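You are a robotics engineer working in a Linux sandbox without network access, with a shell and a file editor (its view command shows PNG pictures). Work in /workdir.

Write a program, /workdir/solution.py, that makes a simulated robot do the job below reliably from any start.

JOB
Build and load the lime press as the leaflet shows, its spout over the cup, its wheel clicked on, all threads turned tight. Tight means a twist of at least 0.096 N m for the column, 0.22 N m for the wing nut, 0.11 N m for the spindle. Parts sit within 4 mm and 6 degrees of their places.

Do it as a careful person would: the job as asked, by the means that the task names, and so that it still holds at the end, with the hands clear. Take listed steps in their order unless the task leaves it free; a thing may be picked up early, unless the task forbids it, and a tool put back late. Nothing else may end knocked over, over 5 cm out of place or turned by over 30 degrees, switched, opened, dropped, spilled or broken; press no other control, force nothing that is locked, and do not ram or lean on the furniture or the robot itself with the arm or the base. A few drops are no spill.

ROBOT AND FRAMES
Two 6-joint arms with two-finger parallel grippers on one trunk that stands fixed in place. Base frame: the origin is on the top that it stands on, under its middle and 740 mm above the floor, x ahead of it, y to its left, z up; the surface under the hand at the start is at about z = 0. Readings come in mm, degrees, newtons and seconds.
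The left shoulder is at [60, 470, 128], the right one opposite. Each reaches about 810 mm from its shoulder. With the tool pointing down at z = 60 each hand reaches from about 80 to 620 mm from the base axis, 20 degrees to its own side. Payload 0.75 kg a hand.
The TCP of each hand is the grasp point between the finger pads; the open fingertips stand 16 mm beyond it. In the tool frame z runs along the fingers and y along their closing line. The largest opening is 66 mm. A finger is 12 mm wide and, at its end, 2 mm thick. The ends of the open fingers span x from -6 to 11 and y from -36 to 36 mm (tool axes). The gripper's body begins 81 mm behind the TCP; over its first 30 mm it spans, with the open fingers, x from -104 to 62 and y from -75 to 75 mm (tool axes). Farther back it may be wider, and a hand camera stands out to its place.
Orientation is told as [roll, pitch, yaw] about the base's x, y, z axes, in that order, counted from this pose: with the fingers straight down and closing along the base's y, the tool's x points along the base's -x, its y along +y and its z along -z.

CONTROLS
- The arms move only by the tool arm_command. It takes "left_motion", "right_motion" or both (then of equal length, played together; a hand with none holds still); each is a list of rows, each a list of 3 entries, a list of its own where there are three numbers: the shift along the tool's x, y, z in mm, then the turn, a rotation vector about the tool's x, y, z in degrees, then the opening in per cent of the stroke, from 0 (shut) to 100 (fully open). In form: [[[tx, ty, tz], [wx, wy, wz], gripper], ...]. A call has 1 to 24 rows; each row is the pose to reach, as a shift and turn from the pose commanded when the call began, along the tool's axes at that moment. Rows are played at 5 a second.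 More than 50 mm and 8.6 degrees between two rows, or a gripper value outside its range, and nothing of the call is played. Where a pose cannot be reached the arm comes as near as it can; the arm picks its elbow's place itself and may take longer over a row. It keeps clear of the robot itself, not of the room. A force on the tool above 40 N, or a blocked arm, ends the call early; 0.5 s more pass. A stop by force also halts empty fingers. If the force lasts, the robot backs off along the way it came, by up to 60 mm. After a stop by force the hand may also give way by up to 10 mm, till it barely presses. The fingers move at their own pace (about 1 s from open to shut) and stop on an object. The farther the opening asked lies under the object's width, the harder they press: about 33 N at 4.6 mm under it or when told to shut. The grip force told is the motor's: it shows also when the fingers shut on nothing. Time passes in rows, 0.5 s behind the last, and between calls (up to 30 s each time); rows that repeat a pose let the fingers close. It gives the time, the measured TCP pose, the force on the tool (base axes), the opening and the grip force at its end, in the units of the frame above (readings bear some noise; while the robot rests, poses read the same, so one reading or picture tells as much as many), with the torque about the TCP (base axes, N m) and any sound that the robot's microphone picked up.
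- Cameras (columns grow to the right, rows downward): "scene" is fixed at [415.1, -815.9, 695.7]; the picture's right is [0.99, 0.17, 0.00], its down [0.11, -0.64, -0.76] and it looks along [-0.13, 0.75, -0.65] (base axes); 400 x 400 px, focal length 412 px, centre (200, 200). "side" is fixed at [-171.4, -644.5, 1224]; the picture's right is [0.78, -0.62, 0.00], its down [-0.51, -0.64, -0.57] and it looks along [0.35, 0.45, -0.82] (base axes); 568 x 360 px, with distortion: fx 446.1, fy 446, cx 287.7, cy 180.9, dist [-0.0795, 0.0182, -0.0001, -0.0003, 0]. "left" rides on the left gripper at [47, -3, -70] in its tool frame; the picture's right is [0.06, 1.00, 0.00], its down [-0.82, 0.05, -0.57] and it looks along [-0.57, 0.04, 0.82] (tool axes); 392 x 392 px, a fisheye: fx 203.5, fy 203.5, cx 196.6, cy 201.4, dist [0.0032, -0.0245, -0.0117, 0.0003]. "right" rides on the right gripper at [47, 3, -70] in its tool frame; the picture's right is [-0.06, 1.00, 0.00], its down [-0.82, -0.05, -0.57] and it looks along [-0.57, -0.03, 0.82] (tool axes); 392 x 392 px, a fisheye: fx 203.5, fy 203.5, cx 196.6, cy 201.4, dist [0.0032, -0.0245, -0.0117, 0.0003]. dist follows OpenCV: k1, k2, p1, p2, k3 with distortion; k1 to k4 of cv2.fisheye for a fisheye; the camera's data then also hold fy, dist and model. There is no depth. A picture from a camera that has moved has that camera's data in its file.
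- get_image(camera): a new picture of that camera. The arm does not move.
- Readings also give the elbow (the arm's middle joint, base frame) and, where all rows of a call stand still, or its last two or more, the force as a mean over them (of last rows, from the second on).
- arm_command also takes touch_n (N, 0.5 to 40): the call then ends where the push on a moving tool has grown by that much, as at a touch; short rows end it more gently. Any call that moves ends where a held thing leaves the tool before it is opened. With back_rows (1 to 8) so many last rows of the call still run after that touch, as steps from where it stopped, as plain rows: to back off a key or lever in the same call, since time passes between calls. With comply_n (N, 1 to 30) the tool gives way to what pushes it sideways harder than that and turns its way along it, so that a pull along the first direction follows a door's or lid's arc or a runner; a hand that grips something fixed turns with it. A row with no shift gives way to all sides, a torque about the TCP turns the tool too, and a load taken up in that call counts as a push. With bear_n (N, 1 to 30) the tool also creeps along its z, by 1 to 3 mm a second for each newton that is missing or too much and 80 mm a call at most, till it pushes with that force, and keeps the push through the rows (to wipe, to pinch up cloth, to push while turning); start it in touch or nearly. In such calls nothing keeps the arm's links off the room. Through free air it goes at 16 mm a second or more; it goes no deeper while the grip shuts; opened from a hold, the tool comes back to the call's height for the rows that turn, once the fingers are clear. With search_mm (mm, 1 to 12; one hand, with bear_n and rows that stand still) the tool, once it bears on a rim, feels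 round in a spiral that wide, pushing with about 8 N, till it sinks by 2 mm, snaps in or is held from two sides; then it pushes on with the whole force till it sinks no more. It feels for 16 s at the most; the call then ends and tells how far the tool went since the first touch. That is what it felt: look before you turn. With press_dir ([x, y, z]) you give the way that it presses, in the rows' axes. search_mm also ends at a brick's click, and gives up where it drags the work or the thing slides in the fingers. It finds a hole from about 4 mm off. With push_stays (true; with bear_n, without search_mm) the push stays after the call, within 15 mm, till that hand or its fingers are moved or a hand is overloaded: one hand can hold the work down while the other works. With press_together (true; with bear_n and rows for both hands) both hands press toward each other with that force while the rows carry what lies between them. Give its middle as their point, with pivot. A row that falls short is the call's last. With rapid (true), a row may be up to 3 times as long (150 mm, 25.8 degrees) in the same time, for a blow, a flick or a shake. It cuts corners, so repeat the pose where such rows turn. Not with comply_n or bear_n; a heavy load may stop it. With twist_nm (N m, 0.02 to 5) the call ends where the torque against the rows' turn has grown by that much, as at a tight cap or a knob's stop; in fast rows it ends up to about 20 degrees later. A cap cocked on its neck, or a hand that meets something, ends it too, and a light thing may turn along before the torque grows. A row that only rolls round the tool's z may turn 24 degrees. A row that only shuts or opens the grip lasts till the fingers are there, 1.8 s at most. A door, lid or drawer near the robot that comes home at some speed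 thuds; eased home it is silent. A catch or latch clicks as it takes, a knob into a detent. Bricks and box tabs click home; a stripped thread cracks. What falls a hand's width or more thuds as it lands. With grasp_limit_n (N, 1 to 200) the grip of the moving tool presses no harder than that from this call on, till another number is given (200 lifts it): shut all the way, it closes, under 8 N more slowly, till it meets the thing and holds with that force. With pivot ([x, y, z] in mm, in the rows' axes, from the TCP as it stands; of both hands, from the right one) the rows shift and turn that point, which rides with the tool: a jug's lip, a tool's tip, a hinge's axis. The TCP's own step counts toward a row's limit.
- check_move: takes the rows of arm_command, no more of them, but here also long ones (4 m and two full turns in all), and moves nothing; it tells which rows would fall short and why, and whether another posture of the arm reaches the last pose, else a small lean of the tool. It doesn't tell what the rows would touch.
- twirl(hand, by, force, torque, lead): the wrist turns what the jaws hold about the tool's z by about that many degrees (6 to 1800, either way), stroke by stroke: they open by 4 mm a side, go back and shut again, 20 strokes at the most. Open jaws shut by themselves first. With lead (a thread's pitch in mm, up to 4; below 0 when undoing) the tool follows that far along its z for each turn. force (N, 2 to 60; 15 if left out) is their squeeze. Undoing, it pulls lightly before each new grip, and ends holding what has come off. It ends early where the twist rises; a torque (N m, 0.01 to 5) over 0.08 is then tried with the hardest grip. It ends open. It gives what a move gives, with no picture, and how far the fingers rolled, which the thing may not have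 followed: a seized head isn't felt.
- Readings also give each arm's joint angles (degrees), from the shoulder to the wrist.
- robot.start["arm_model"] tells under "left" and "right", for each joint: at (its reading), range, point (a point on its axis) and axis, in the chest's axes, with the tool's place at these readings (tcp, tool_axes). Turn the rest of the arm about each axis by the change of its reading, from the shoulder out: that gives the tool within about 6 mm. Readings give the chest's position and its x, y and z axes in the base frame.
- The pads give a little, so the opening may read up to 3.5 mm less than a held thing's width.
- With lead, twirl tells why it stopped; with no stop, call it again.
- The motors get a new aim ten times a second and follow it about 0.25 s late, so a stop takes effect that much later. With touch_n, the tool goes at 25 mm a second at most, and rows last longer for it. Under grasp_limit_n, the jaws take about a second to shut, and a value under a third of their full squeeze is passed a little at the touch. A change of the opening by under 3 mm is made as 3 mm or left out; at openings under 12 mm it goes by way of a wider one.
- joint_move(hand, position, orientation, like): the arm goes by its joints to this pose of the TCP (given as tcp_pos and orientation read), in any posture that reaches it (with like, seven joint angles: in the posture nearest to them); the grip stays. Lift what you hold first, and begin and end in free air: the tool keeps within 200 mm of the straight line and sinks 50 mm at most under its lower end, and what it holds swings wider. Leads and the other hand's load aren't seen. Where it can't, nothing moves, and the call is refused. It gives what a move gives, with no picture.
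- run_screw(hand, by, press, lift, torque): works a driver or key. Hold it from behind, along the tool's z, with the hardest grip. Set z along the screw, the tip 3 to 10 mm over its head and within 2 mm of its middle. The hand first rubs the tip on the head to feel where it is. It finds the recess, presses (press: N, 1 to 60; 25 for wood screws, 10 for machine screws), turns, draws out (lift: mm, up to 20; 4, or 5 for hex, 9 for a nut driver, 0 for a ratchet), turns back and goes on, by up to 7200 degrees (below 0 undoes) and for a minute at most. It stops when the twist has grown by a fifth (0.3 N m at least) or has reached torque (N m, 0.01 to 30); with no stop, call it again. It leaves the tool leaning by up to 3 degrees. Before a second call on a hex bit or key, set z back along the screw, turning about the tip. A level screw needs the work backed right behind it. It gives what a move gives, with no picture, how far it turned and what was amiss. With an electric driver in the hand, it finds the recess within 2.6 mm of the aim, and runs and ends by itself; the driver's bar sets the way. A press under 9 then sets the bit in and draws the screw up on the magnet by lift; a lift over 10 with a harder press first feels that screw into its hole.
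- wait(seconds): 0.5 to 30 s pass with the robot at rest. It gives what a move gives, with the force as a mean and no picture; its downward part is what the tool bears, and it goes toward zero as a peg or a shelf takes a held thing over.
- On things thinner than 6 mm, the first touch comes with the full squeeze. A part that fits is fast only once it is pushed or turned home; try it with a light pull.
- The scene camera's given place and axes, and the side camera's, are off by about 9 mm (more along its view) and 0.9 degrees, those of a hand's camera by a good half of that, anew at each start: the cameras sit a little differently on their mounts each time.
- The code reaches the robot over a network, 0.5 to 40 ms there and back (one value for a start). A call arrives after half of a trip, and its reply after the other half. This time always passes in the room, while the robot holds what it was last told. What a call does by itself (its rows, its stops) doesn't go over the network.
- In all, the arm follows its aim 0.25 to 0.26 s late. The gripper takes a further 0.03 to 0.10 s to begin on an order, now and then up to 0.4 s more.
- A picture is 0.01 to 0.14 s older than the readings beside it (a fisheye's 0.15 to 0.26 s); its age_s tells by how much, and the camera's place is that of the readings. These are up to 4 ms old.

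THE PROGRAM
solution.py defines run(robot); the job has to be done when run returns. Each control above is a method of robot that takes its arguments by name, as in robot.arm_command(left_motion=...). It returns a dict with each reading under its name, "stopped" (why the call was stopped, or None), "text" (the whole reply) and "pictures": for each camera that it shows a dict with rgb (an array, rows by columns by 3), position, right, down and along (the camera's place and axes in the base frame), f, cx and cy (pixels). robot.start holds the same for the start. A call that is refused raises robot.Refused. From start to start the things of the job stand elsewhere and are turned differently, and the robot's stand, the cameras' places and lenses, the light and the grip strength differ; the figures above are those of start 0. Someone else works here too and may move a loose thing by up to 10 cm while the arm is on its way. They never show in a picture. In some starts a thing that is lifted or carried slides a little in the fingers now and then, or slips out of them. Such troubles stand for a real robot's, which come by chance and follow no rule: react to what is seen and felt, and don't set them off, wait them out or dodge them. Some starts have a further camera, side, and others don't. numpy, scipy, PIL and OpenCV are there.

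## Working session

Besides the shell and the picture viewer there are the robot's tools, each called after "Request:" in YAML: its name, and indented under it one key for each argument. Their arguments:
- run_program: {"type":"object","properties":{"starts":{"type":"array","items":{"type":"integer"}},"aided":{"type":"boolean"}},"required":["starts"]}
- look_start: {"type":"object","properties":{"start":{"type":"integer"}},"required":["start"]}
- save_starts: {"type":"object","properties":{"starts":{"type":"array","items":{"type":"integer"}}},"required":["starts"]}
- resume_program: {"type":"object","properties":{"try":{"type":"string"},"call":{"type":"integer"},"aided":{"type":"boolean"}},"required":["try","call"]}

Start 0 reads:
time: 0.0
left_tcp_pos: [339.4, 97.6, 243.0]
left_orientation: [1.0, 0.8, -0.4]
left_ft_force: [0.4, 0.4, 0.7]
left_moment: [-0.04, -0.01, -0.01]
left_grip_width: 65.9
left_grip_force: 0.1
left_joint angles: [53.1, 24.2, 0.0, 53.2, 0.1, 103.9, 52.7]
left_elbow: [166.0, 327.9, 377.1]
right_tcp_pos: [278.1, -219.3, 303.4]
right_orientation: [-0.8, 0.7, 0.3]
right_ft_force: [0.5, -0.5, -0.4]
right_moment: [0.01, -0.01, 0.0]
right_grip_width: 65.9
right_grip_force: 0.1
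right_joint angles: [49.0, -2.8, 0.0, 78.9, 0.0, 105.1, 48.7]
right_elbow: [89.1, -436.0, 431.0]
chest position: [0.0, 0.0, 128.1]
chest axes: [[1.0, 0.0004, 0.0], [-0.0004, 1.0, 0.0], [0.0, 0.0, 1.0]]
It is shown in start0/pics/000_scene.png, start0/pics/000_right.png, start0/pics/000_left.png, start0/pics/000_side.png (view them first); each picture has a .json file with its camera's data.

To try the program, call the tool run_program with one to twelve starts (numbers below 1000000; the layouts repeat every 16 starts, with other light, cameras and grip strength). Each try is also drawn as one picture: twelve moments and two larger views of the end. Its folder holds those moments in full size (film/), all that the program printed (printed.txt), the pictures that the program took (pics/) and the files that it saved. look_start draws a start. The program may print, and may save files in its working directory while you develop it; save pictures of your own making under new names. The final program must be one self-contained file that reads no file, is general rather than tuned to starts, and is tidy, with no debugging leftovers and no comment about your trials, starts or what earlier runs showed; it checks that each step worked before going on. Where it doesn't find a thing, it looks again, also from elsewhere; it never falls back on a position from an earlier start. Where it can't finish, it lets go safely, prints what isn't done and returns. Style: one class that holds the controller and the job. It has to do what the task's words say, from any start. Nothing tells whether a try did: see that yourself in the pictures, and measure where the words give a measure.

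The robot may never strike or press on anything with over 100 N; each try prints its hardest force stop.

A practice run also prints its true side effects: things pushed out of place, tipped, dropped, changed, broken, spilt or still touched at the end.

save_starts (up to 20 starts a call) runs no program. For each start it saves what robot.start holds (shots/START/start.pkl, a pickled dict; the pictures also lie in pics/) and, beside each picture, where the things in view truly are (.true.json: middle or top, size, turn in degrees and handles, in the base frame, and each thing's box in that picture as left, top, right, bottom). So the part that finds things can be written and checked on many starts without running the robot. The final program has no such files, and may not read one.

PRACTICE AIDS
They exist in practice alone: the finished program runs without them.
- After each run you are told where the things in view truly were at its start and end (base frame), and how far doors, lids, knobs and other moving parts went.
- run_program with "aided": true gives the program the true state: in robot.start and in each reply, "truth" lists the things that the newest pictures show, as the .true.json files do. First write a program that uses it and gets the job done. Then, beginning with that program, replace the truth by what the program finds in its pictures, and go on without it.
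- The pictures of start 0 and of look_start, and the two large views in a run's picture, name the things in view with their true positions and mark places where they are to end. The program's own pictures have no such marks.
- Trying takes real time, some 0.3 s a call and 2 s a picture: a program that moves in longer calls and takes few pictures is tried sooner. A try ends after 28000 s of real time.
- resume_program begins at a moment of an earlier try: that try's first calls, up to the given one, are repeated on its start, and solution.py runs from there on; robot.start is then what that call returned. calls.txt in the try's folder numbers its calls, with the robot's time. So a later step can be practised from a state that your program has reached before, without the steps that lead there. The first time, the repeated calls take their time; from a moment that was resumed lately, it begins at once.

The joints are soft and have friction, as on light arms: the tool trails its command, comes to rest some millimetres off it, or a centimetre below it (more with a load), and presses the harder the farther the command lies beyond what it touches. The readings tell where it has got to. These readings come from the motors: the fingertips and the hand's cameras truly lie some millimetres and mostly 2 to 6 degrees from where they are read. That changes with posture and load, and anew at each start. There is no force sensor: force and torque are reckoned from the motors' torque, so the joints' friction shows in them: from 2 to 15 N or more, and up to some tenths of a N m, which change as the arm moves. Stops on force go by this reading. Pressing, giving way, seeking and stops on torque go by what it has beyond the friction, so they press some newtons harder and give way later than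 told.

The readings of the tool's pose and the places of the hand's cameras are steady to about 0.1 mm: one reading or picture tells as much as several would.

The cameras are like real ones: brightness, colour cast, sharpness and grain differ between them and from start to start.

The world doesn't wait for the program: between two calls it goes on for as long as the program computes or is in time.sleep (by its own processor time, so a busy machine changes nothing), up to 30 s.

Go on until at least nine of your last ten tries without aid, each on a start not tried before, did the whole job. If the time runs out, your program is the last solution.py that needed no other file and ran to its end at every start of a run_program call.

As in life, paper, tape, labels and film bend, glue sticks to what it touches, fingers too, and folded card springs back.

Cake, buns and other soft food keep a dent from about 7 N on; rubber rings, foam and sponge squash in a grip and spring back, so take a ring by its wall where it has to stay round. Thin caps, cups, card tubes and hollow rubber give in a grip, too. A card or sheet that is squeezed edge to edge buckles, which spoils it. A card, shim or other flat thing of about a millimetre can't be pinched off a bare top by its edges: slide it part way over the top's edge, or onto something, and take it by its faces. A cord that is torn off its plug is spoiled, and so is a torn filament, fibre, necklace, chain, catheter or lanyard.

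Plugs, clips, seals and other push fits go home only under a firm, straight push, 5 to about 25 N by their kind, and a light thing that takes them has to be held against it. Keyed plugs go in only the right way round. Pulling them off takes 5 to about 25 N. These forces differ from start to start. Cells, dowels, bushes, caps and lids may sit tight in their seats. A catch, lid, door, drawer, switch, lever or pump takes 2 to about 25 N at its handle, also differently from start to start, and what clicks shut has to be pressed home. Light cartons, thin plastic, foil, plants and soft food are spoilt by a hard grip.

```bash
cd /workdir; ls -laR . | head -50; cat start0/pics/*.json; nproc; free -g; python3 -c "import cv2,scipy,numpy,sys;print(cv2.__version__,scipy.__version__,numpy.__version__,sys.version)"; pip list 2>/dev/null
```

```text
.:
total 16
drwxr-xr-x  4 agent agent 4096 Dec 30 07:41 .
drwxr-xr-x 22 root  root  4096 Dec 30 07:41 ..
drwxr-xr-x  2 agent agent 4096 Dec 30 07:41 pics
drwxr-xr-x  3 agent agent 4096 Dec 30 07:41 start0

./pics:
total 8
drwxr-xr-x 2 agent agent 4096 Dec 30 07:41 .
drwxr-xr-x 4 agent agent 4096 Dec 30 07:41 ..

./start0:
total 12
drwxr-xr-x 3 agent agent 4096 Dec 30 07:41 .
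drwxr-xr-x 4 agent agent 4096 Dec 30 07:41 ..
drwxr-xr-x 2 agent agent 4096 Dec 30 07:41 pics

./start0/pics:
total 1072
drwxr-xr-x 2 agent agent   4096 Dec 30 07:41 .
drwxr-xr-x 3 agent agent   4096 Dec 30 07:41 ..
-rw-r--r-- 1 agent agent    269 Jan  1  1970 000_left.json
-rw-r--r-- 1 agent agent 233969 Jan  1  1970 000_left.png
-rw-r--r-- 1 agent agent    275 Jan  1  1970 000_right.json
-rw-r--r-- 1 agent agent 216709 Jan  1  1970 000_right.png
-rw-r--r-- 1 agent agent    195 Jan  1  1970 000_scene.json
-rw-r--r-- 1 agent agent 287579 Jan  1  1970 000_scene.png
-rw-r--r-- 1 agent agent    277 Jan  1  1970 000_side.json
-rw-r--r-- 1 agent agent 326446 Jan  1  1970 000_side.png
{"position": [293.5, 93.6, 313.9], "right": [-0.052, 0.9985, 0.0184], "down": [0.8245, 0.0325, 0.5649], "along": [0.5635, 0.0445, -0.825], "f": 203.5, "cx": 196.6, "cy": 201.4, "fy": 203.5, "dist": [0.0032, -0.0245, -0.0117, 0.0003], "model": "fisheye", "age_s": 0.177}{"position": [230.9, -215.6, 374.1], "right": [0.0562, 0.9983, -0.0151], "down": [0.8233, -0.0377, 0.5662], "along": [0.5648, -0.0442, -0.8241], "f": 203.5, "cx": 196.6, "cy": 201.4, "fy": 203.5, "dist": [0.0032, -0.0245, -0.0117, 0.0003], "model": "fisheye", "age_s": 0.198}{"position": [415.1, -815.9, 695.7], "right": [0.9852, 0.1715, 0.0], "down": [0.1112, -0.6386, -0.7615], "along": [-0.1306, 0.7502, -0.6482], "f": 412.3, "cx": 200.0, "cy": 200.0, "age_s": 0.017}{"position": [-171.4, -644.5, 1224.0], "right": [0.7845, -0.6202, 0.0], "down": [-0.5098, -0.6449, -0.5693], "along": [0.3531, 0.4466, -0.8221], "f": 446.1, "cx": 287.7, "cy": 180.9, "fy": 446.0, "dist": [-0.0795, 0.0182, -0.0001, -0.0003, 0], "model": "radial", "age_s": 0.05}2
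               total        used        free      shared  buff/cache   available
Mem:               3           0           3           0           0           3
Swap:              0           0           0
4.12.0 1.16.1 2.3.5 3.13.15 (main, Aug  5 2026, 12:25:43) [GCC 15.3.0]
```

View /workdir/start0/pics/000_scene.png

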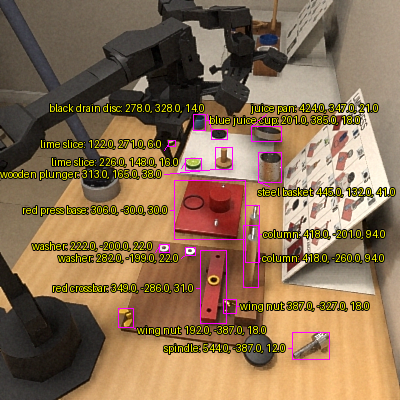

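View /workdir/start0/pics/000_right.png

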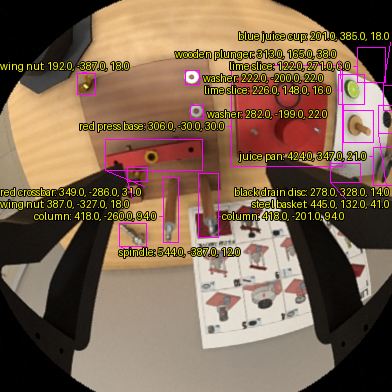

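View /workdir/start0/pics/000_left.png

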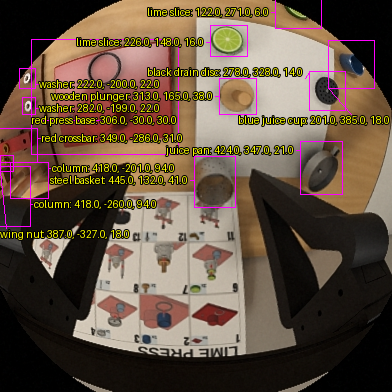

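View /workdir/start0/pics/000_side.png

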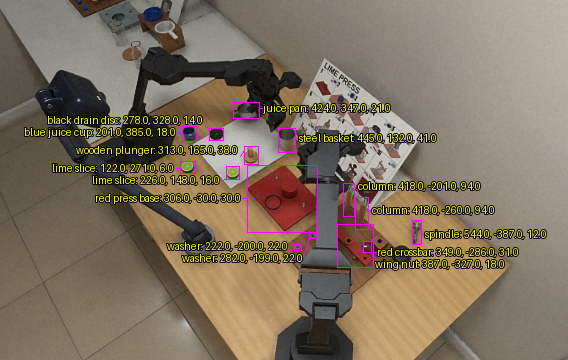

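Request:
save_starts:
  starts: [0,1,2,3,4,5,6,7,8,9,10,11,12,13,14,15]

```text
shots/0: start.pkl, pics/000_scene.true.json, pics/000_right.true.json, pics/000_left.true.json, pics/000_side.true.json
shots/1: start.pkl, pics/000_scene.true.json, pics/000_right.true.json, pics/000_left.true.json, pics/000_side.true.json
shots/2: start.pkl, pics/000_scene.true.json, pics/000_right.true.json, pics/000_left.true.json, pics/000_side.true.json
shots/3: start.pkl, pics/000_scene.true.json, pics/000_right.true.json, pics/000_left.true.json, pics/000_side.true.json
shots/4: start.pkl, pics/000_scene.true.json, pics/000_right.true.json, pics/000_left.true.json, pics/000_side.true.json
shots/5: start.pkl, pics/000_scene.true.json, pics/000_right.true.json, pics/000_left.true.json, pics/000_side.true.json
shots/6: start.pkl, pics/000_scene.true.json, pics/000_right.true.json, pics/000_left.true.json, pics/000_side.true.json
shots/7: start.pkl, pics/000_scene.true.json, pics/000_right.true.json, pics/000_left.true.json, pics/000_side.true.json
shots/8: start.pkl, pics/000_scene.true.json, pics/000_right.true.json, pics/000_left.true.json, pics/000_side.true.json
shots/9: start.pkl, pics/000_scene.true.json, pics/000_right.true.json, pics/000_left.true.json, pics/000_side.true.json
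shots/10: start.pkl, pics/000_scene.true.json, pics/000_right.true.json, pics/000_left.true.json, pics/000_side.true.json
shots/11: start.pkl, pics/000_scene.true.json, pics/000_right.true.json, pics/000_left.true.json, pics/000_side.true.json
shots/12: start.pkl, pics/000_scene.true.json, pics/000_right.true.json, pics/000_left.true.json, pics/000_side.true.json
shots/13: start.pkl, pics/000_scene.true.json, pics/000_right.true.json, pics/000_left.true.json, pics/000_side.true.json
shots/14: start.pkl, pics/000_scene.true.json, pics/000_right.true.json, pics/000_left.true.json, pics/000_side.true.json
shots/15: start.pkl, pics/000_scene.true.json, pics/000_right.true.json, pics/000_left.true.json, pics/000_side.true.json
```

```bash
cd /workdir; ls -R shots/0; cat shots/0/pics/000_scene.true.json; echo; python3 -c "
import pickle
d=pickle.load(open('shots/0/start.pkl','rb'))
for k,v in d.items():
    if k=='pictures':
        for c,p in v.items():
            print(c,{a:(b.shape if hasattr(b,'shape') else b) for a,b in p.items()})
    else: print(k,':',v)
"
```

```text
shots/0:
pics
start.pkl

shots/0/pics:
000_left.json
000_left.png
000_left.true.json
000_right.json
000_right.png
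000_right.true.json
000_scene.json
000_scene.png
000_scene.true.json
000_side.json
000_side.png
000_side.true.json
{"time_s": 0.0, "things": [{"name": "red press base", "centre": [306.0, -30.0, 30.0], "size": [200.0, 155.0, 60.0], "yaw": -90.0, "tilt": 0, "foot_top_z": [0.0, 60.0], "box": [174, 180, 245, 239]}, {"name": "blue juice cup", "centre": [201.0, 385.0, 18.0], "size": [44.0, 44.0, 36.0], "yaw": -132.0, "tilt": 0, "foot_top_z": [0.0, 36.0], "box": [193, 114, 205, 130]}, {"name": "juice pan", "centre": [424.0, 347.0, 21.0], "size": [84.0, 102.0, 27.0], "yaw": -123.0, "tilt": 16, "foot_top_z": [-5.0, 47.0], "box": [251, 126, 281, 141]}, {"name": "black drain disc", "centre": [278.0, 328.0, 14.0], "size": [51.0, 51.0, 8.0], "yaw": -166.0, "tilt": 0, "foot_top_z": [10.0, 18.0], "box": [211, 129, 227, 139]}, {"name": "steel basket", "centre": [445.0, 132.0, 41.0], "size": [59.0, 59.0, 62.0], "yaw": 180.0, "tilt": 0, "foot_top_z": [10.0, 72.0], "box": [258, 152, 281, 182]}, {"name": "lime slice", "centre": [122.0, 271.0, 6.0], "size": [46.0, 46.0, 12.0], "yaw": -13.0, "tilt": 0, "foot_top_z": [0.0, 12.0], "box": [168, 140, 175, 146]}, {"name": "lime slice", "centre": [226.0, 148.0, 16.0], "size": [46.0, 46.0, 12.0], "yaw": 130.0, "tilt": 0, "foot_top_z": [10.0, 22.0], "box": [185, 158, 201, 170]}, {"name": "wooden plunger", "centre": [313.0, 165.0, 38.0], "size": [51.0, 51.0, 56.0], "yaw": -90.0, "tilt": 0, "foot_top_z": [10.0, 66.0], "box": [215, 147, 232, 169]}, {"name": "red crossbar", "centre": [349.0, -286.0, 31.0], "size": [176.0, 30.0, 18.0], "yaw": -89.0, "tilt": 0, "foot_top_z": [22.0, 40.0], "box": [200, 250, 226, 323]}, {"name": "washer", "centre": [282.0, -199.0, 22.0], "size": [22.0, 22.0, 3.0], "yaw": -89.0, "tilt": 0, "foot_top_z": [20.0, 23.0], "box": [185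, 247, 195, 255]}, {"name": "washer", "centre": [222.0, -200.0, 22.0], "size": [22.0, 22.0, 3.0], "yaw": -89.0, "tilt": 0, "foot_top_z": [20.0, 23.0], "box": [159, 244, 169, 252]}, {"name": "column", "centre": [418.0, -201.0, 94.0], "size": [19.0, 19.0, 167.0], "yaw": -89.0, "tilt": 0, "foot_top_z": [10.0, 177.0], "box": [245, 205, 259, 262]}, {"name": "wing nut", "centre": [387.0, -327.0, 18.0], "size": [39.0, 16.0, 21.0], "yaw": 55.0, "tilt": 90, "foot_top_z": [5.0, 31.0], "box": [223, 299, 236, 313]}, {"name": "column", "centre": [418.0, -260.0, 94.0], "size": [19.0, 19.0, 167.0], "yaw": -89.0, "tilt": 0, "foot_top_z": [10.0, 177.0], "box": [243, 225, 258, 287]}, {"name": "wing nut", "centre": [192.0, -387.0, 18.0], "size": [39.0, 16.0, 21.0], "yaw": -53.0, "tilt": 90, "foot_top_z": [5.0, 31.0], "box": [118, 308, 133, 327]}, {"name": "spindle", "centre": [544.0, -387.0, 12.0], "size": [28.0, 28.0, 78.0], "yaw": -58.0, "tilt": 81, "foot_top_z": [-13.0, 37.0], "box": [292, 332, 329, 359]}]}
stopped : None
text : time: 0.0
left_tcp_pos: [339.4, 97.6, 243.0]
left_orientation: [1.0, 0.8, -0.4]
left_ft_force: [0.4, 0.4, 0.7]
left_moment: [-0.04, -0.01, -0.01]
left_grip_width: 65.9
left_grip_force: 0.1
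left_joint angles: [53.1, 24.2, 0.0, 53.2, 0.1, 103.9, 52.7]
left_elbow: [166.0, 327.9, 377.1]
right_tcp_pos: [278.1, -219.3, 303.4]
right_orientation: [-0.8, 0.7, 0.3]
right_ft_force: [0.5, -0.5, -0.4]
right_moment: [0.01, -0.01, 0.0]
right_grip_width: 65.9
right_grip_force: 0.1
right_joint angles: [49.0, -2.8, 0.0, 78.9, 0.0, 105.1, 48.7]
right_elbow: [89.1, -436.0, 431.0]
chest position: [0.0, 0.0, 128.1]
chest axes: [[1.0, 0.0004, 0.0], [-0.0004, 1.0, 0.0], [0.0, 0.0, 1.0]]
time : 0.0
left_tcp_pos : [339.4, 97.6, 243.0]
left_orientation : [1.0, 0.8, -0.4]
left_ft_force : [0.4, 0.4, 0.7]
left_moment : [-0.04, -0.01, -0.01]
left_grip_width : 65.9
left_grip_force : 0.1
left_joint angles : [53.1, 24.2, 0.0, 53.2, 0.1, 103.9, 52.7]
left_elbow : [166.0, 327.9, 377.1]
right_tcp_pos : [278.1, -219.3, 303.4]
right_orientation : [-0.8, 0.7, 0.3]
right_ft_force : [0.5, -0.5, -0.4]
right_moment : [0.01, -0.01, 0.0]
right_grip_width : 65.9
right_grip_force : 0.1
right_joint angles : [49.0, -2.8, 0.0, 78.9, 0.0, 105.1, 48.7]
right_elbow : [89.1, -436.0, 431.0]
chest position : [0.0, 0.0, 128.1]
chest axes : [[1.0, 0.0004, 0.0], [-0.0004, 1.0, 0.0], [0.0, 0.0, 1.0]]
scene {'position': (3,), 'right': (3,), 'down': (3,), 'along': (3,), 'f': 412.3, 'cx': 200.0, 'cy': 200.0, 'age_s': 0.017, 'rgb': (400, 400, 3)}
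right {'position': (3,), 'right': (3,), 'down': (3,), 'along': (3,), 'f': 203.5, 'cx': 196.6, 'cy': 201.4, 'fy': 203.5, 'dist': (4,), 'model': 'fisheye', 'age_s': 0.198, 'rgb': (392, 392, 3)}
left {'position': (3,), 'right': (3,), 'down': (3,), 'along': (3,), 'f': 203.5, 'cx': 196.6, 'cy': 201.4, 'fy': 203.5, 'dist': (4,), 'model': 'fisheye', 'age_s': 0.177, 'rgb': (392, 392, 3)}
side {'position': (3,), 'right': (3,), 'down': (3,), 'along': (3,), 'f': 446.1, 'cx': 287.7, 'cy': 180.9, 'fy': 446.0, 'dist': (5,), 'model': 'radial', 'age_s': 0.05, 'rgb': (360, 568, 3)}
arm_model : {'left': {'at': [53.11, 24.19, 0.0, 53.22, 0.06, 103.91, 52.7], 'range': [[-175.0, 175.0], [-104.0, 70.0], [0.0, 0.0], [2.0, 178.0], [-175.0, 175.0], [-105.0, 126.0], [-175.0, 175.0]], 'point': [[60.0, 470.0, -48.0], [60.0, 470.0, 0.0], [60.0, 470.0, 0.0], [166.4, 328.2, 249.3], [283.6, 172.1, 292.9], [342.1, 94.0, 314.7], [340.6, 95.9, 210.0]], 'axis': [[0.0, 0.0, -1.0], [0.7998, 0.6002, 0.0], [0.0, 0.0, 0.0], [0.7998, 0.6002, 0.0], [-0.5858, 0.7806, -0.218], [0.8, 0.6001, -0.001], [0.0146, -0.0178, 0.9997]], 'slides': [False, False, False, False, False, False, False], 'tcp': [339.3, 97.6, 115.0], 'tool_axes': [[-0.9999, 0.0066, 0.014], [0.0068, 0.9998, 0.0177], [-0.0138, 0.0178, -0.9997]]}, 'right': {'at': [48.99, -2.85, 0.0, 78.88, 0.03, 105.07, 48.69], 'range': [[-175.0, 175.0], [-104.0, 70.0], [0.0, 0.0], [2.0, 178.0], [-175.0, 175.0], [-105.0, 126.0], [-175.0, 175.0]], 'point': [[60.0, -470.0, -48.0], [60.0, -470.0, 0.0], [60.0, -470.0, 0.0], [89.2, -436.4, 302.6], [216.6, -289.9, 350.9], [280.3, -216.7, 375.1], [278.9, -218.2, 270.3]], 'axis': [[0.0, 0.0, 1.0], [-0.7546, 0.6562, 0.0], [0.0, 0.0, 0.0], [-0.7546, 0.6562, 0.0], [0.6368, 0.7323, 0.2415], [-0.7547, 0.6561, 0.0004], [-0.0129, -0.0142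, -0.9998]], 'slides': [False, False, False, False, False, False, False], 'tcp': [277.8, -219.5, 175.4], 'tool_axes': [[-0.9999, -0.0045, 0.0122], [-0.0047, 0.9999, -0.0141], [-0.0121, -0.0142, -0.9998]]}}
```

```bash
cd /workdir; mkdir -p v; python3 -c "
import pickle,cv2,numpy as np
d=pickle.load(open('shots/0/start.pkl','rb'))
for c,p in d['pictures'].items():
    im=cv2.resize(p['rgb'][:,:,::-1],None,fx=3,fy=3,interpolation=cv2.INTER_CUBIC)
    cv2.imwrite(f'v/s0_{c}.png',im)
"
python3 - <<'E'
import json,glob
for s in range(16):
    T={}
    for f in sorted(glob.glob(f'/workdir/shots/{s}/pics/*.true.json')):
        for t in json.load(open(f))['things']:
            T[(t['name'],tuple(t['centre']))]=t
    print('start',s)
    for k in sorted(T):
        t=T[k]; print('  ',t['name'],t['centre'],t['size'],t['yaw'],t['tilt'],t['foot_top_z'], {a:b for a,b in t.items() if a not in ('name','centre','size','yaw','tilt','foot_top_z','box')} or '')
E
```

```text
start 0
   black drain disc [278.0, 328.0, 14.0] [51.0, 51.0, 8.0] -166.0 0 [10.0, 18.0] 
   blue juice cup [201.0, 385.0, 18.0] [44.0, 44.0, 36.0] -132.0 0 [0.0, 36.0] 
   column [418.0, -260.0, 94.0] [19.0, 19.0, 167.0] -89.0 0 [10.0, 177.0] 
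   column [418.0, -201.0, 94.0] [19.0, 19.0, 167.0] -89.0 0 [10.0, 177.0] 
   juice pan [424.0, 347.0, 21.0] [84.0, 102.0, 27.0] -123.0 16 [-5.0, 47.0] 
   lime slice [122.0, 271.0, 6.0] [46.0, 46.0, 12.0] -13.0 0 [0.0, 12.0] 
   lime slice [226.0, 148.0, 16.0] [46.0, 46.0, 12.0] 130.0 0 [10.0, 22.0] 
   red crossbar [349.0, -286.0, 31.0] [176.0, 30.0, 18.0] -89.0 0 [22.0, 40.0] 
   red press base [306.0, -30.0, 30.0] [200.0, 155.0, 60.0] -90.0 0 [0.0, 60.0] 
   spindle [544.0, -387.0, 12.0] [28.0, 28.0, 78.0] -58.0 81 [-13.0, 37.0] 
   steel basket [445.0, 132.0, 41.0] [59.0, 59.0, 62.0] 180.0 0 [10.0, 72.0] 
   washer [222.0, -200.0, 22.0] [22.0, 22.0, 3.0] -89.0 0 [20.0, 23.0] 
   washer [282.0, -199.0, 22.0] [22.0, 22.0, 3.0] -89.0 0 [20.0, 23.0] 
   wing nut [192.0, -387.0, 18.0] [39.0, 16.0, 21.0] -53.0 90 [5.0, 31.0] 
   wing nut [387.0, -327.0, 18.0] [39.0, 16.0, 21.0] 55.0 90 [5.0, 31.0] 
   wooden plunger [313.0, 165.0, 38.0] [51.0, 51.0, 56.0] -90.0 0 [10.0, 66.0] 
start 1
   black drain disc [394.0, 328.0, 14.0] [51.0, 51.0, 8.0] -31.0 0 [10.0, 18.0] 
   blue juice cup [185.0, 343.0, 18.0] [44.0, 44.0, 36.0] -59.0 0 [0.0, 36.0] 
   column [471.0, -260.0, 94.0] [19.0, 19.0, 167.0] -90.0 0 [10.0, 177.0] 
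   column [471.0, -200.0, 94.0] [19.0, 19.0, 167.0] -90.0 0 [10.0, 177.0] 
   juice pan [503.0, 354.0, 19.0] [84.0, 102.0, 27.0] -152.0 11 [-5.0, 42.0] 
   lime slice [254.0, 371.0, 6.0] [46.0, 46.0, 12.0] -82.0 0 [0.0, 12.0] 
   lime slice [276.0, 148.0, 16.0] [46.0, 46.0, 12.0] 130.0 0 [10.0, 22.0] 
   red crossbar [401.0, -285.0, 31.0] [176.0, 30.0, 18.0] -90.0 0 [22.0, 40.0] 
   red press base [356.0, -30.0, 30.0] [200.0, 155.0, 60.0] -90.0 0 [0.0, 60.0] 
   spindle [457.0, -131.0, 12.0] [28.0, 28.0, 78.0] 102.0 81 [-10.0, 34.0] 
   steel basket [493.0, 156.0, 41.0] [59.0, 59.0, 62.0] -81.0 0 [10.0, 72.0] 
   washer [276.0, -197.0, 22.0] [22.0, 22.0, 3.0] -90.0 0 [20.0, 23.0] 
   washer [336.0, -197.0, 22.0] [22.0, 22.0, 3.0] -90.0 0 [20.0, 23.0] 
   wing nut [232.0, -394.0, 11.0] [39.0, 16.0, 21.0] 102.0 73 [-1.0, 23.0] 
   wing nut [515.0, -272.0, 9.0] [39.0, 16.0, 21.0] 1.0 90 [-6.0, 23.0] 
   wooden plunger [363.0, 165.0, 38.0] [51.0, 51.0, 56.0] -90.0 0 [10.0, 66.0] 
start 2
   black drain disc [292.0, 307.0, 14.0] [51.0, 51.0, 8.0] -100.0 0 [10.0, 18.0] 
   blue juice cup [221.0, 305.0, 28.0] [44.0, 44.0, 36.0] -90.0 0 [10.0, 46.0] 
   column [417.0, -271.0, 94.0] [19.0, 19.0, 167.0] -94.0 0 [10.0, 177.0] 
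   column [421.0, -211.0, 94.0] [19.0, 19.0, 167.0] -94.0 0 [10.0, 177.0] 
   juice pan [436.0, 290.0, 24.0] [84.0, 102.0, 27.0] 146.0 0 [10.0, 37.0] 
   lime slice [127.0, 263.0, 6.0] [46.0, 46.0, 12.0] -168.0 0 [0.0, 12.0] 
   lime slice [226.0, 148.0, 16.0] [46.0, 46.0, 12.0] 130.0 0 [10.0, 22.0] 
   red crossbar [346.0, -291.0, 31.0] [176.0, 30.0, 18.0] -94.0 0 [22.0, 40.0] 
   red press base [306.0, -30.0, 30.0] [200.0, 155.0, 60.0] -90.0 0 [0.0, 60.0] 
   spindle [453.0, -307.0, 15.0] [28.0, 28.0, 78.0] 51.0 94 [-3.0, 34.0] 
   steel basket [415.0, 165.0, 41.0] [59.0, 59.0, 62.0] -63.0 0 [10.0, 72.0] 
   washer [227.0, -195.0, 22.0] [22.0, 22.0, 3.0] -94.0 0 [20.0, 23.0] 
   washer [287.0, -199.0, 22.0] [22.0, 22.0, 3.0] -94.0 0 [20.0, 23.0] 
   wing nut [203.0, -371.0, 18.0] [39.0, 16.0, 21.0] -89.0 90 [10.0, 26.0] 
   wing nut [282.0, -267.0, 20.0] [39.0, 16.0, 21.0] -94.0 0 [10.0, 31.0] 
   wooden plunger [313.0, 165.0, 38.0] [51.0, 51.0, 56.0] -90.0 0 [10.0, 66.0] 
start 3
   black drain disc [363.0, 336.0, 14.0] [51.0, 51.0, 8.0] -91.0 0 [10.0, 18.0] 
   blue juice cup [198.0, 298.0, 18.0] [44.0, 44.0, 36.0] 52.0 0 [0.0, 36.0] 
   column [471.0, -210.0, 94.0] [19.0, 19.0, 167.0] -90.0 0 [10.0, 177.0] 
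   column [471.0, -150.0, 94.0] [19.0, 19.0, 167.0] -90.0 0 [10.0, 177.0] 
   juice pan [505.0, 312.0, 24.0] [84.0, 102.0, 27.0] -29.0 0 [10.0, 37.0] 
   lime slice [242.0, 483.0, 6.0] [46.0, 46.0, 12.0] 4.0 0 [0.0, 12.0] 
   lime slice [290.0, 188.0, 16.0] [46.0, 46.0, 12.0] 129.0 0 [10.0, 22.0] 
   red crossbar [401.0, -235.0, 31.0] [176.0, 30.0, 18.0] -90.0 0 [22.0, 40.0] 
   red press base [356.0, 20.0, 30.0] [200.0, 155.0, 60.0] -90.0 0 [0.0, 60.0] 
   spindle [492.0, -356.0, 19.0] [28.0, 28.0, 78.0] -125.0 69 [-9.0, 46.0] 
   steel basket [470.0, 197.0, 41.0] [59.0, 59.0, 62.0] -91.0 0 [10.0, 72.0] 
   washer [276.0, -147.0, 22.0] [22.0, 22.0, 3.0] -90.0 0 [20.0, 23.0] 
   washer [336.0, -147.0, 22.0] [22.0, 22.0, 3.0] -90.0 0 [20.0, 23.0] 
   wing nut [276.0, -215.0, 20.0] [39.0, 16.0, 21.0] -90.0 0 [10.0, 31.0] 
   wing nut [336.0, -215.0, 20.0] [39.0, 16.0, 21.0] -90.0 0 [10.0, 31.0] 
   wooden plunger [377.0, 204.0, 38.0] [51.0, 51.0, 56.0] -91.0 0 [10.0, 66.0] 
start 4
   black drain disc [346.0, 397.0, 14.0] [51.0, 51.0, 8.0] -90.0 0 [10.0, 18.0] 
   blue juice cup [193.0, 352.0, 18.0] [44.0, 44.0, 36.0] -63.0 0 [0.0, 36.0] 
   column [465.0, -159.0, 94.0] [19.0, 19.0, 167.0] -93.0 0 [10.0, 177.0] 
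   column [468.0, -99.0, 94.0] [19.0, 19.0, 167.0] -93.0 0 [10.0, 177.0] 
   juice pan [499.0, 379.0, 24.0] [84.0, 102.0, 27.0] -110.0 1 [9.0, 38.0] 
   lime slice [276.0, 248.0, 16.0] [46.0, 46.0, 12.0] 130.0 0 [10.0, 22.0] 
   lime slice [276.0, 323.0, 16.0] [46.0, 46.0, 12.0] 90.0 0 [10.0, 22.0] 
   red crossbar [394.0, -181.0, 31.0] [176.0, 30.0, 18.0] -93.0 0 [22.0, 40.0] 
   red press base [355.0, 70.0, 30.0] [200.0, 155.0, 60.0] -90.0 0 [0.0, 60.0] 
   spindle [543.0, -168.0, 12.0] [28.0, 28.0, 78.0] 80.0 81 [-10.0, 34.0] 
   steel basket [487.0, 239.0, 41.0] [59.0, 59.0, 62.0] -10.0 0 [10.0, 72.0] 
   washer [273.0, -87.0, 22.0] [22.0, 22.0, 3.0] -93.0 0 [20.0, 23.0] 
   washer [333.0, -90.0, 22.0] [22.0, 22.0, 3.0] -93.0 0 [20.0, 23.0] 
   wing nut [200.0, -265.0, 8.0] [39.0, 16.0, 21.0] -157.0 90 [-5.0, 21.0] 
   wing nut [424.0, -58.0, 9.0] [39.0, 16.0, 21.0] 23.0 85 [-7.0, 25.0] 
   wooden plunger [363.0, 265.0, 38.0] [51.0, 51.0, 56.0] -90.0 0 [10.0, 66.0] 
start 5
   black drain disc [357.0, 340.0, 14.0] [51.0, 51.0, 8.0] -94.0 0 [10.0, 18.0] 
   blue juice cup [219.0, 339.0, 18.0] [44.0, 44.0, 36.0] 103.0 0 [0.0, 36.0] 
   column [471.0, -210.0, 94.0] [19.0, 19.0, 167.0] -90.0 0 [10.0, 177.0] 
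   column [471.0, -150.0, 94.0] [19.0, 19.0, 167.0] -90.0 0 [10.0, 177.0] 
   juice pan [483.0, 345.0, 24.0] [84.0, 102.0, 27.0] 178.0 0 [10.0, 37.0] 
   lime slice [270.0, 463.0, 6.0] [46.0, 46.0, 12.0] 81.0 0 [0.0, 12.0] 
   lime slice [277.0, 195.0, 16.0] [46.0, 46.0, 12.0] 126.0 0 [10.0, 22.0] 
   red crossbar [401.0, -235.0, 31.0] [176.0, 30.0, 18.0] -90.0 0 [22.0, 40.0] 
   red press base [355.0, 20.0, 30.0] [200.0, 155.0, 60.0] -90.0 0 [0.0, 60.0] 
   spindle [402.0, -416.0, 12.0] [28.0, 28.0, 78.0] 124.0 81 [-14.0, 38.0] 
   steel basket [481.0, 173.0, 41.0] [59.0, 59.0, 62.0] 82.0 0 [10.0, 72.0] 
   washer [276.0, -147.0, 22.0] [22.0, 22.0, 3.0] -90.0 0 [20.0, 23.0] 
   washer [336.0, -147.0, 22.0] [22.0, 22.0, 3.0] -90.0 0 [20.0, 23.0] 
   wing nut [276.0, -215.0, 20.0] [39.0, 16.0, 21.0] -90.0 0 [10.0, 31.0] 
   wing nut [440.0, -308.0, 18.0] [39.0, 16.0, 21.0] -87.0 91 [10.0, 26.0] 
   wooden plunger [365.0, 207.0, 38.0] [51.0, 51.0, 56.0] -94.0 0 [10.0, 66.0] 
start 6
   black drain disc [346.0, 380.0, 14.0] [51.0, 51.0, 8.0] -75.0 0 [10.0, 18.0] 
   blue juice cup [212.0, 359.0, 18.0] [44.0, 44.0, 36.0] 158.0 0 [0.0, 36.0] 
   column [471.0, -210.0, 94.0] [19.0, 19.0, 167.0] -90.0 0 [10.0, 177.0] 
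   column [471.0, -150.0, 94.0] [19.0, 19.0, 167.0] -90.0 0 [10.0, 177.0] 
   juice pan [502.0, 357.0, 23.0] [84.0, 102.0, 27.0] -25.0 15 [-8.0, 54.0] 
   lime slice [235.0, 466.0, 6.0] [46.0, 46.0, 12.0] -43.0 0 [0.0, 12.0] 
   lime slice [281.0, 188.0, 16.0] [46.0, 46.0, 12.0] 131.0 0 [10.0, 22.0] 
   red crossbar [401.0, -235.0, 31.0] [176.0, 30.0, 18.0] -90.0 0 [22.0, 40.0] 
   red press base [356.0, 20.0, 30.0] [200.0, 155.0, 60.0] -90.0 0 [0.0, 60.0] 
   spindle [484.0, -98.0, 12.0] [28.0, 28.0, 78.0] 56.0 81 [-13.0, 37.0] 
   steel basket [482.0, 196.0, 41.0] [59.0, 59.0, 62.0] 30.0 0 [10.0, 72.0] 
   washer [276.0, -147.0, 22.0] [22.0, 22.0, 3.0] -90.0 0 [20.0, 23.0] 
   washer [336.0, -147.0, 22.0] [22.0, 22.0, 3.0] -90.0 0 [20.0, 23.0] 
   wing nut [276.0, -215.0, 20.0] [39.0, 16.0, 21.0] -90.0 0 [10.0, 31.0] 
   wing nut [448.0, -353.0, 18.0] [39.0, 16.0, 21.0] 77.0 90 [10.0, 26.0] 
   wooden plunger [367.0, 207.0, 38.0] [51.0, 51.0, 56.0] -89.0 0 [10.0, 66.0] 
start 7
   black drain disc [346.0, 247.0, 14.0] [51.0, 51.0, 8.0] -90.0 0 [10.0, 18.0] 
   blue juice cup [233.0, 335.0, 18.0] [44.0, 44.0, 36.0] -98.0 0 [0.0, 36.0] 
   column [463.0, -271.0, 94.0] [19.0, 19.0, 167.0] -86.0 0 [10.0, 177.0] 
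   column [468.0, -331.0, 94.0] [19.0, 19.0, 167.0] -86.0 0 [10.0, 177.0] 
   juice pan [512.0, 223.0, 22.0] [84.0, 102.0, 27.0] -135.0 15 [-7.0, 52.0] 
   lime slice [193.0, 197.0, 6.0] [46.0, 46.0, 12.0] 86.0 0 [0.0, 12.0] 
   lime slice [276.0, 98.0, 16.0] [46.0, 46.0, 12.0] 130.0 0 [10.0, 22.0] 
   red crossbar [400.0, -361.0, 31.0] [176.0, 30.0, 18.0] -86.0 0 [22.0, 40.0] 
   red press base [356.0, -80.0, 30.0] [200.0, 155.0, 60.0] -90.0 0 [0.0, 60.0] 
   spindle [519.0, -378.0, 19.0] [28.0, 28.0, 78.0] -21.0 69 [-8.0, 46.0] 
   steel basket [477.0, 98.0, 41.0] [59.0, 59.0, 62.0] 134.0 0 [10.0, 72.0] 
   washer [269.0, -282.0, 22.0] [22.0, 22.0, 3.0] -86.0 0 [20.0, 23.0] 
   washer [328.0, -278.0, 22.0] [22.0, 22.0, 3.0] -86.0 0 [20.0, 23.0] 
   wing nut [272.0, -453.0, 18.0] [39.0, 16.0, 21.0] 3.0 90 [10.0, 26.0] 
   wing nut [333.0, -345.0, 20.0] [39.0, 16.0, 21.0] -86.0 0 [10.0, 31.0] 
   wooden plunger [363.0, 115.0, 38.0] [51.0, 51.0, 56.0] -90.0 0 [10.0, 66.0] 
start 8
   black drain disc [336.0, 366.0, 14.0] [51.0, 51.0, 8.0] -90.0 0 [10.0, 18.0] 
   blue juice cup [266.0, 416.0, 18.0] [44.0, 44.0, 36.0] 77.0 0 [0.0, 36.0] 
   column [481.0, -229.0, 94.0] [19.0, 19.0, 167.0] -94.0 0 [10.0, 177.0] 
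   column [485.0, -170.0, 94.0] [19.0, 19.0, 167.0] -94.0 0 [10.0, 177.0] 
   juice pan [521.0, 360.0, 18.0] [84.0, 102.0, 27.0] 106.0 14 [-9.0, 46.0] 
   lime slice [160.0, 298.0, 6.0] [46.0, 46.0, 12.0] -79.0 0 [0.0, 12.0] 
   lime slice [269.0, 194.0, 16.0] [46.0, 46.0, 12.0] 131.0 0 [10.0, 22.0] 
   red crossbar [409.0, -250.0, 31.0] [176.0, 30.0, 18.0] -94.0 0 [22.0, 40.0] 
   red press base [356.0, 20.0, 30.0] [200.0, 155.0, 60.0] -90.0 0 [0.0, 60.0] 
   spindle [411.0, -376.0, 19.0] [28.0, 28.0, 78.0] -30.0 69 [-10.0, 48.0] 
   steel basket [478.0, 226.0, 41.0] [59.0, 59.0, 62.0] -164.0 0 [10.0, 72.0] 
   washer [290.0, -153.0, 22.0] [22.0, 22.0, 3.0] -94.0 0 [20.0, 23.0] 
   washer [350.0, -157.0, 22.0] [22.0, 22.0, 3.0] -94.0 0 [20.0, 23.0] 
   wing nut [286.0, -221.0, 20.0] [39.0, 16.0, 21.0] -94.0 0 [10.0, 31.0] 
   wing nut [346.0, -225.0, 20.0] [39.0, 16.0, 21.0] -94.0 0 [10.0, 31.0] 
   wooden plunger [356.0, 212.0, 38.0] [51.0, 51.0, 56.0] -89.0 0 [10.0, 66.0] 
start 9
   black drain disc [333.0, 342.0, 14.0] [51.0, 51.0, 8.0] -13.0 0 [10.0, 18.0] 
   blue juice cup [204.0, 346.0, 28.0] [44.0, 44.0, 36.0] -47.0 0 [10.0, 46.0] 
   column [418.0, -280.0, 94.0] [19.0, 19.0, 167.0] -90.0 0 [10.0, 177.0] 
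   column [418.0, -220.0, 94.0] [19.0, 19.0, 167.0] -90.0 0 [10.0, 177.0] 
   juice pan [459.0, 328.0, 21.0] [84.0, 102.0, 27.0] -133.0 12 [-5.0, 47.0] 
   lime slice [135.0, 268.0, 6.0] [46.0, 46.0, 12.0] 6.0 0 [0.0, 12.0] 
   lime slice [223.0, 151.0, 16.0] [46.0, 46.0, 12.0] 128.0 0 [10.0, 22.0] 
   red crossbar [348.0, -305.0, 31.0] [176.0, 30.0, 18.0] -90.0 0 [22.0, 40.0] 
   red press base [306.0, -30.0, 30.0] [200.0, 155.0, 60.0] -90.0 0 [0.0, 60.0] 
   spindle [423.0, -313.0, 22.0] [28.0, 28.0, 78.0] 98.0 81 [-3.0, 47.0] 
   steel basket [424.0, 204.0, 41.0] [59.0, 59.0, 62.0] -166.0 0 [10.0, 72.0] 
   washer [223.0, -216.0, 22.0] [22.0, 22.0, 3.0] -90.0 0 [20.0, 23.0] 
   washer [283.0, -217.0, 22.0] [22.0, 22.0, 3.0] -90.0 0 [20.0, 23.0] 
   wing nut [168.0, -410.0, 10.0] [39.0, 16.0, 21.0] 86.0 0 [0.0, 21.0] 
   wing nut [283.0, -285.0, 20.0] [39.0, 16.0, 21.0] -90.0 0 [10.0, 31.0] 
   wooden plunger [311.0, 166.0, 38.0] [51.0, 51.0, 56.0] -92.0 0 [10.0, 66.0] 
start 10
   black drain disc [319.0, 298.0, 13.0] [51.0, 51.0, 8.0] -1.0 21 [0.0, 26.0] 
   blue juice cup [195.0, 195.0, 18.0] [44.0, 44.0, 36.0] 23.0 0 [0.0, 36.0] 
   column [471.0, -310.0, 94.0] [19.0, 19.0, 167.0] -90.0 0 [10.0, 177.0] 
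   column [471.0, -250.0, 94.0] [19.0, 19.0, 167.0] -90.0 0 [10.0, 177.0] 
   juice pan [506.0, 227.0, 24.0] [84.0, 102.0, 27.0] -72.0 16 [-6.0, 54.0] 
   lime slice [164.0, 314.0, 6.0] [46.0, 46.0, 12.0] -27.0 0 [0.0, 12.0] 
   lime slice [276.0, 98.0, 16.0] [46.0, 46.0, 12.0] 130.0 0 [10.0, 22.0] 
   red crossbar [401.0, -335.0, 31.0] [176.0, 30.0, 18.0] -90.0 0 [22.0, 40.0] 
   red press base [356.0, -80.0, 30.0] [200.0, 155.0, 60.0] -90.0 0 [0.0, 60.0] 
   spindle [420.0, -462.0, 19.0] [28.0, 28.0, 78.0] -31.0 69 [-10.0, 48.0] 
   steel basket [474.0, 89.0, 41.0] [59.0, 59.0, 62.0] 2.0 0 [10.0, 72.0] 
   washer [276.0, -247.0, 22.0] [22.0, 22.0, 3.0] -90.0 0 [20.0, 23.0] 
   washer [336.0, -247.0, 22.0] [22.0, 22.0, 3.0] -90.0 0 [20.0, 23.0] 
   wing nut [214.0, -450.0, 8.0] [39.0, 16.0, 21.0] 88.0 90 [0.0, 16.0] 
   wing nut [336.0, -315.0, 20.0] [39.0, 16.0, 21.0] -90.0 0 [10.0, 31.0] 
   wooden plunger [363.0, 115.0, 38.0] [51.0, 51.0, 56.0] -90.0 0 [10.0, 66.0] 
start 11
   black drain disc [354.0, 370.0, 14.0] [51.0, 51.0, 8.0] 5.0 0 [10.0, 18.0] 
   blue juice cup [262.0, 419.0, 18.0] [44.0, 44.0, 36.0] 0.0 0 [0.0, 36.0] 
   column [474.0, -166.0, 94.0] [19.0, 19.0, 167.0] -89.0 0 [10.0, 177.0] 
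   column [475.0, -226.0, 94.0] [19.0, 19.0, 167.0] -89.0 0 [10.0, 177.0] 
   juice pan [496.0, 355.0, 24.0] [84.0, 102.0, 27.0] -46.0 0 [10.0, 37.0] 
   lime slice [193.0, 381.0, 6.0] [46.0, 46.0, 12.0] -63.0 0 [0.0, 12.0] 
   lime slice [276.0, 198.0, 16.0] [46.0, 46.0, 12.0] 130.0 0 [10.0, 22.0] 
   red crossbar [406.0, -253.0, 31.0] [176.0, 30.0, 18.0] -89.0 0 [22.0, 40.0] 
   red press base [356.0, 20.0, 30.0] [200.0, 155.0, 60.0] -90.0 0 [0.0, 60.0] 
   spindle [517.0, -293.0, 15.0] [28.0, 28.0, 78.0] -104.0 93 [-2.0, 32.0] 
   steel basket [470.0, 215.0, 41.0] [59.0, 59.0, 62.0] -98.0 0 [10.0, 72.0] 
   washer [279.0, -167.0, 22.0] [22.0, 22.0, 3.0] -89.0 0 [20.0, 23.0] 
   washer [339.0, -166.0, 22.0] [22.0, 22.0, 3.0] -89.0 0 [20.0, 23.0] 
   wing nut [230.0, -301.0, 8.0] [39.0, 16.0, 21.0] -20.0 96 [-6.0, 23.0] 
   wing nut [393.0, -368.0, 18.0] [39.0, 16.0, 21.0] -5.0 90 [10.0, 26.0] 
   wooden plunger [363.0, 215.0, 38.0] [51.0, 51.0, 56.0] -90.0 0 [10.0, 66.0] 
start 12
   black drain disc [292.0, 334.0, 14.0] [51.0, 51.0, 8.0] -4.0 0 [10.0, 18.0] 
   blue juice cup [178.0, 389.0, 18.0] [44.0, 44.0, 36.0] 44.0 0 [0.0, 36.0] 
   column [421.0, -260.0, 94.0] [19.0, 19.0, 167.0] -90.0 0 [10.0, 177.0] 
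   column [421.0, -200.0, 94.0] [19.0, 19.0, 167.0] -90.0 0 [10.0, 177.0] 
   juice pan [436.0, 301.0, 24.0] [84.0, 102.0, 27.0] 24.0 0 [10.0, 37.0] 
   lime slice [115.0, 243.0, 6.0] [46.0, 46.0, 12.0] -149.0 0 [0.0, 12.0] 
   lime slice [226.0, 148.0, 16.0] [46.0, 46.0, 12.0] 130.0 0 [10.0, 22.0] 
   red crossbar [351.0, -285.0, 31.0] [176.0, 30.0, 18.0] -90.0 0 [22.0, 40.0] 
   red press base [306.0, -30.0, 30.0] [200.0, 155.0, 60.0] -90.0 0 [0.0, 60.0] 
   spindle [460.0, -383.0, 16.0] [28.0, 28.0, 78.0] 72.0 93 [-1.0, 32.0] 
   steel basket [428.0, 186.0, 41.0] [59.0, 59.0, 62.0] 17.0 0 [10.0, 72.0] 
   washer [226.0, -197.0, 22.0] [22.0, 22.0, 3.0] -90.0 0 [20.0, 23.0] 
   washer [286.0, -197.0, 22.0] [22.0, 22.0, 3.0] -90.0 0 [20.0, 23.0] 
   wing nut [173.0, -399.0, 8.0] [39.0, 16.0, 21.0] -157.0 96 [-6.0, 22.0] 
   wing nut [325.0, -418.0, 8.0] [39.0, 16.0, 21.0] -62.0 95 [-6.0, 22.0] 
   wooden plunger [313.0, 165.0, 38.0] [51.0, 51.0, 56.0] -90.0 0 [10.0, 66.0] 
start 13
   black drain disc [355.0, 367.0, 14.0] [51.0, 51.0, 8.0] 9.0 0 [10.0, 18.0] 
   blue juice cup [172.0, 323.0, 18.0] [44.0, 44.0, 36.0] -125.0 0 [0.0, 36.0] 
   column [471.0, -210.0, 94.0] [19.0, 19.0, 167.0] -90.0 0 [10.0, 177.0] 
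   column [471.0, -150.0, 94.0] [19.0, 19.0, 167.0] -90.0 0 [10.0, 177.0] 
   juice pan [469.0, 292.0, 24.0] [84.0, 102.0, 27.0] -86.0 0 [10.0, 37.0] 
   lime slice [249.0, 366.0, 16.0] [46.0, 46.0, 12.0] 170.0 0 [10.0, 22.0] 
   lime slice [272.0, 189.0, 16.0] [46.0, 46.0, 12.0] 131.0 0 [10.0, 22.0] 
   red crossbar [401.0, -235.0, 31.0] [176.0, 30.0, 18.0] -90.0 0 [22.0, 40.0] 
   red press base [356.0, 20.0, 30.0] [200.0, 155.0, 60.0] -90.0 0 [0.0, 60.0] 
   spindle [421.0, -89.0, 12.0] [28.0, 28.0, 78.0] 89.0 82 [-12.0, 36.0] 
   steel basket [452.0, 204.0, 41.0] [59.0, 59.0, 62.0] -89.0 0 [10.0, 72.0] 
   washer [276.0, -147.0, 22.0] [22.0, 22.0, 3.0] -90.0 0 [20.0, 23.0] 
   washer [336.0, -147.0, 22.0] [22.0, 22.0, 3.0] -90.0 0 [20.0, 23.0] 
   wing nut [198.0, -313.0, 8.0] [39.0, 16.0, 21.0] 52.0 90 [-5.0, 21.0] 
   wing nut [336.0, -215.0, 20.0] [39.0, 16.0, 21.0] -90.0 0 [10.0, 31.0] 
   wooden plunger [359.0, 208.0, 38.0] [51.0, 51.0, 56.0] -89.0 0 [10.0, 66.0] 
start 14
   black drain disc [368.0, 299.0, 13.0] [51.0, 51.0, 8.0] 130.0 21 [-4.0, 30.0] 
   blue juice cup [267.0, 311.0, 23.0] [44.0, 44.0, 36.0] 94.0 21 [-2.0, 48.0] 
   column [465.0, -251.0, 94.0] [19.0, 19.0, 167.0] -86.0 0 [10.0, 177.0] 
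   column [469.0, -311.0, 94.0] [19.0, 19.0, 167.0] -86.0 0 [10.0, 177.0] 
   juice pan [496.0, 308.0, 18.0] [84.0, 102.0, 27.0] 164.0 12 [-8.0, 43.0] 
   lime slice [276.0, 98.0, 16.0] [46.0, 46.0, 12.0] 130.0 0 [10.0, 22.0] 
   lime slice [276.0, 173.0, 16.0] [46.0, 46.0, 12.0] 90.0 0 [10.0, 22.0] 
   red crossbar [401.0, -340.0, 31.0] [176.0, 30.0, 18.0] -86.0 0 [22.0, 40.0] 
   red press base [356.0, -80.0, 30.0] [200.0, 155.0, 60.0] -90.0 0 [0.0, 60.0] 
   spindle [475.0, -357.0, 22.0] [28.0, 28.0, 78.0] 7.0 80 [1.0, 42.0] 
   steel basket [463.0, 201.0, 41.0] [59.0, 59.0, 62.0] 96.0 0 [10.0, 72.0] 
   washer [270.0, -261.0, 22.0] [22.0, 22.0, 3.0] -86.0 0 [20.0, 23.0] 
   washer [330.0, -257.0, 22.0] [22.0, 22.0, 3.0] -86.0 0 [20.0, 23.0] 
   wing nut [275.0, -329.0, 20.0] [39.0, 16.0, 21.0] -86.0 0 [10.0, 31.0] 
   wing nut [335.0, -325.0, 20.0] [39.0, 16.0, 21.0] -86.0 0 [10.0, 31.0] 
   wooden plunger [363.0, 115.0, 38.0] [51.0, 51.0, 56.0] -90.0 0 [10.0, 66.0] 
start 15
   black drain disc [346.0, 347.0, 14.0] [51.0, 51.0, 8.0] -90.0 0 [10.0, 18.0] 
   blue juice cup [254.0, 393.0, 28.0] [44.0, 44.0, 36.0] 119.0 0 [10.0, 46.0] 
   column [471.0, -221.0, 94.0] [19.0, 19.0, 167.0] -91.0 0 [10.0, 177.0] 
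   column [473.0, -161.0, 94.0] [19.0, 19.0, 167.0] -91.0 0 [10.0, 177.0] 
   juice pan [514.0, 350.0, 22.0] [84.0, 102.0, 27.0] -26.0 14 [-6.0, 50.0] 
   lime slice [168.0, 306.0, 6.0] [46.0, 46.0, 12.0] -152.0 0 [0.0, 12.0] 
   lime slice [276.0, 198.0, 16.0] [46.0, 46.0, 12.0] 130.0 0 [10.0, 22.0] 
   red crossbar [400.0, -244.0, 31.0] [176.0, 30.0, 18.0] -91.0 0 [22.0, 40.0] 
   red press base [356.0, 20.0, 30.0] [200.0, 155.0, 60.0] -90.0 0 [0.0, 60.0] 
   spindle [471.0, -265.0, 22.0] [28.0, 28.0, 78.0] -29.0 81 [2.0, 42.0] 
   steel basket [452.0, 230.0, 41.0] [59.0, 59.0, 62.0] -91.0 0 [10.0, 72.0] 
   washer [278.0, -153.0, 22.0] [22.0, 22.0, 3.0] -91.0 0 [20.0, 23.0] 
   washer [338.0, -154.0, 22.0] [22.0, 22.0, 3.0] -91.0 0 [20.0, 23.0] 
   wing nut [276.0, -221.0, 20.0] [39.0, 16.0, 21.0] -91.0 0 [10.0, 31.0] 
   wing nut [456.0, -370.0, 9.0] [39.0, 16.0, 21.0] 154.0 85 [-7.0, 25.0] 
   wooden plunger [363.0, 215.0, 38.0] [51.0, 51.0, 56.0] -90.0 0 [10.0, 66.0] 
```

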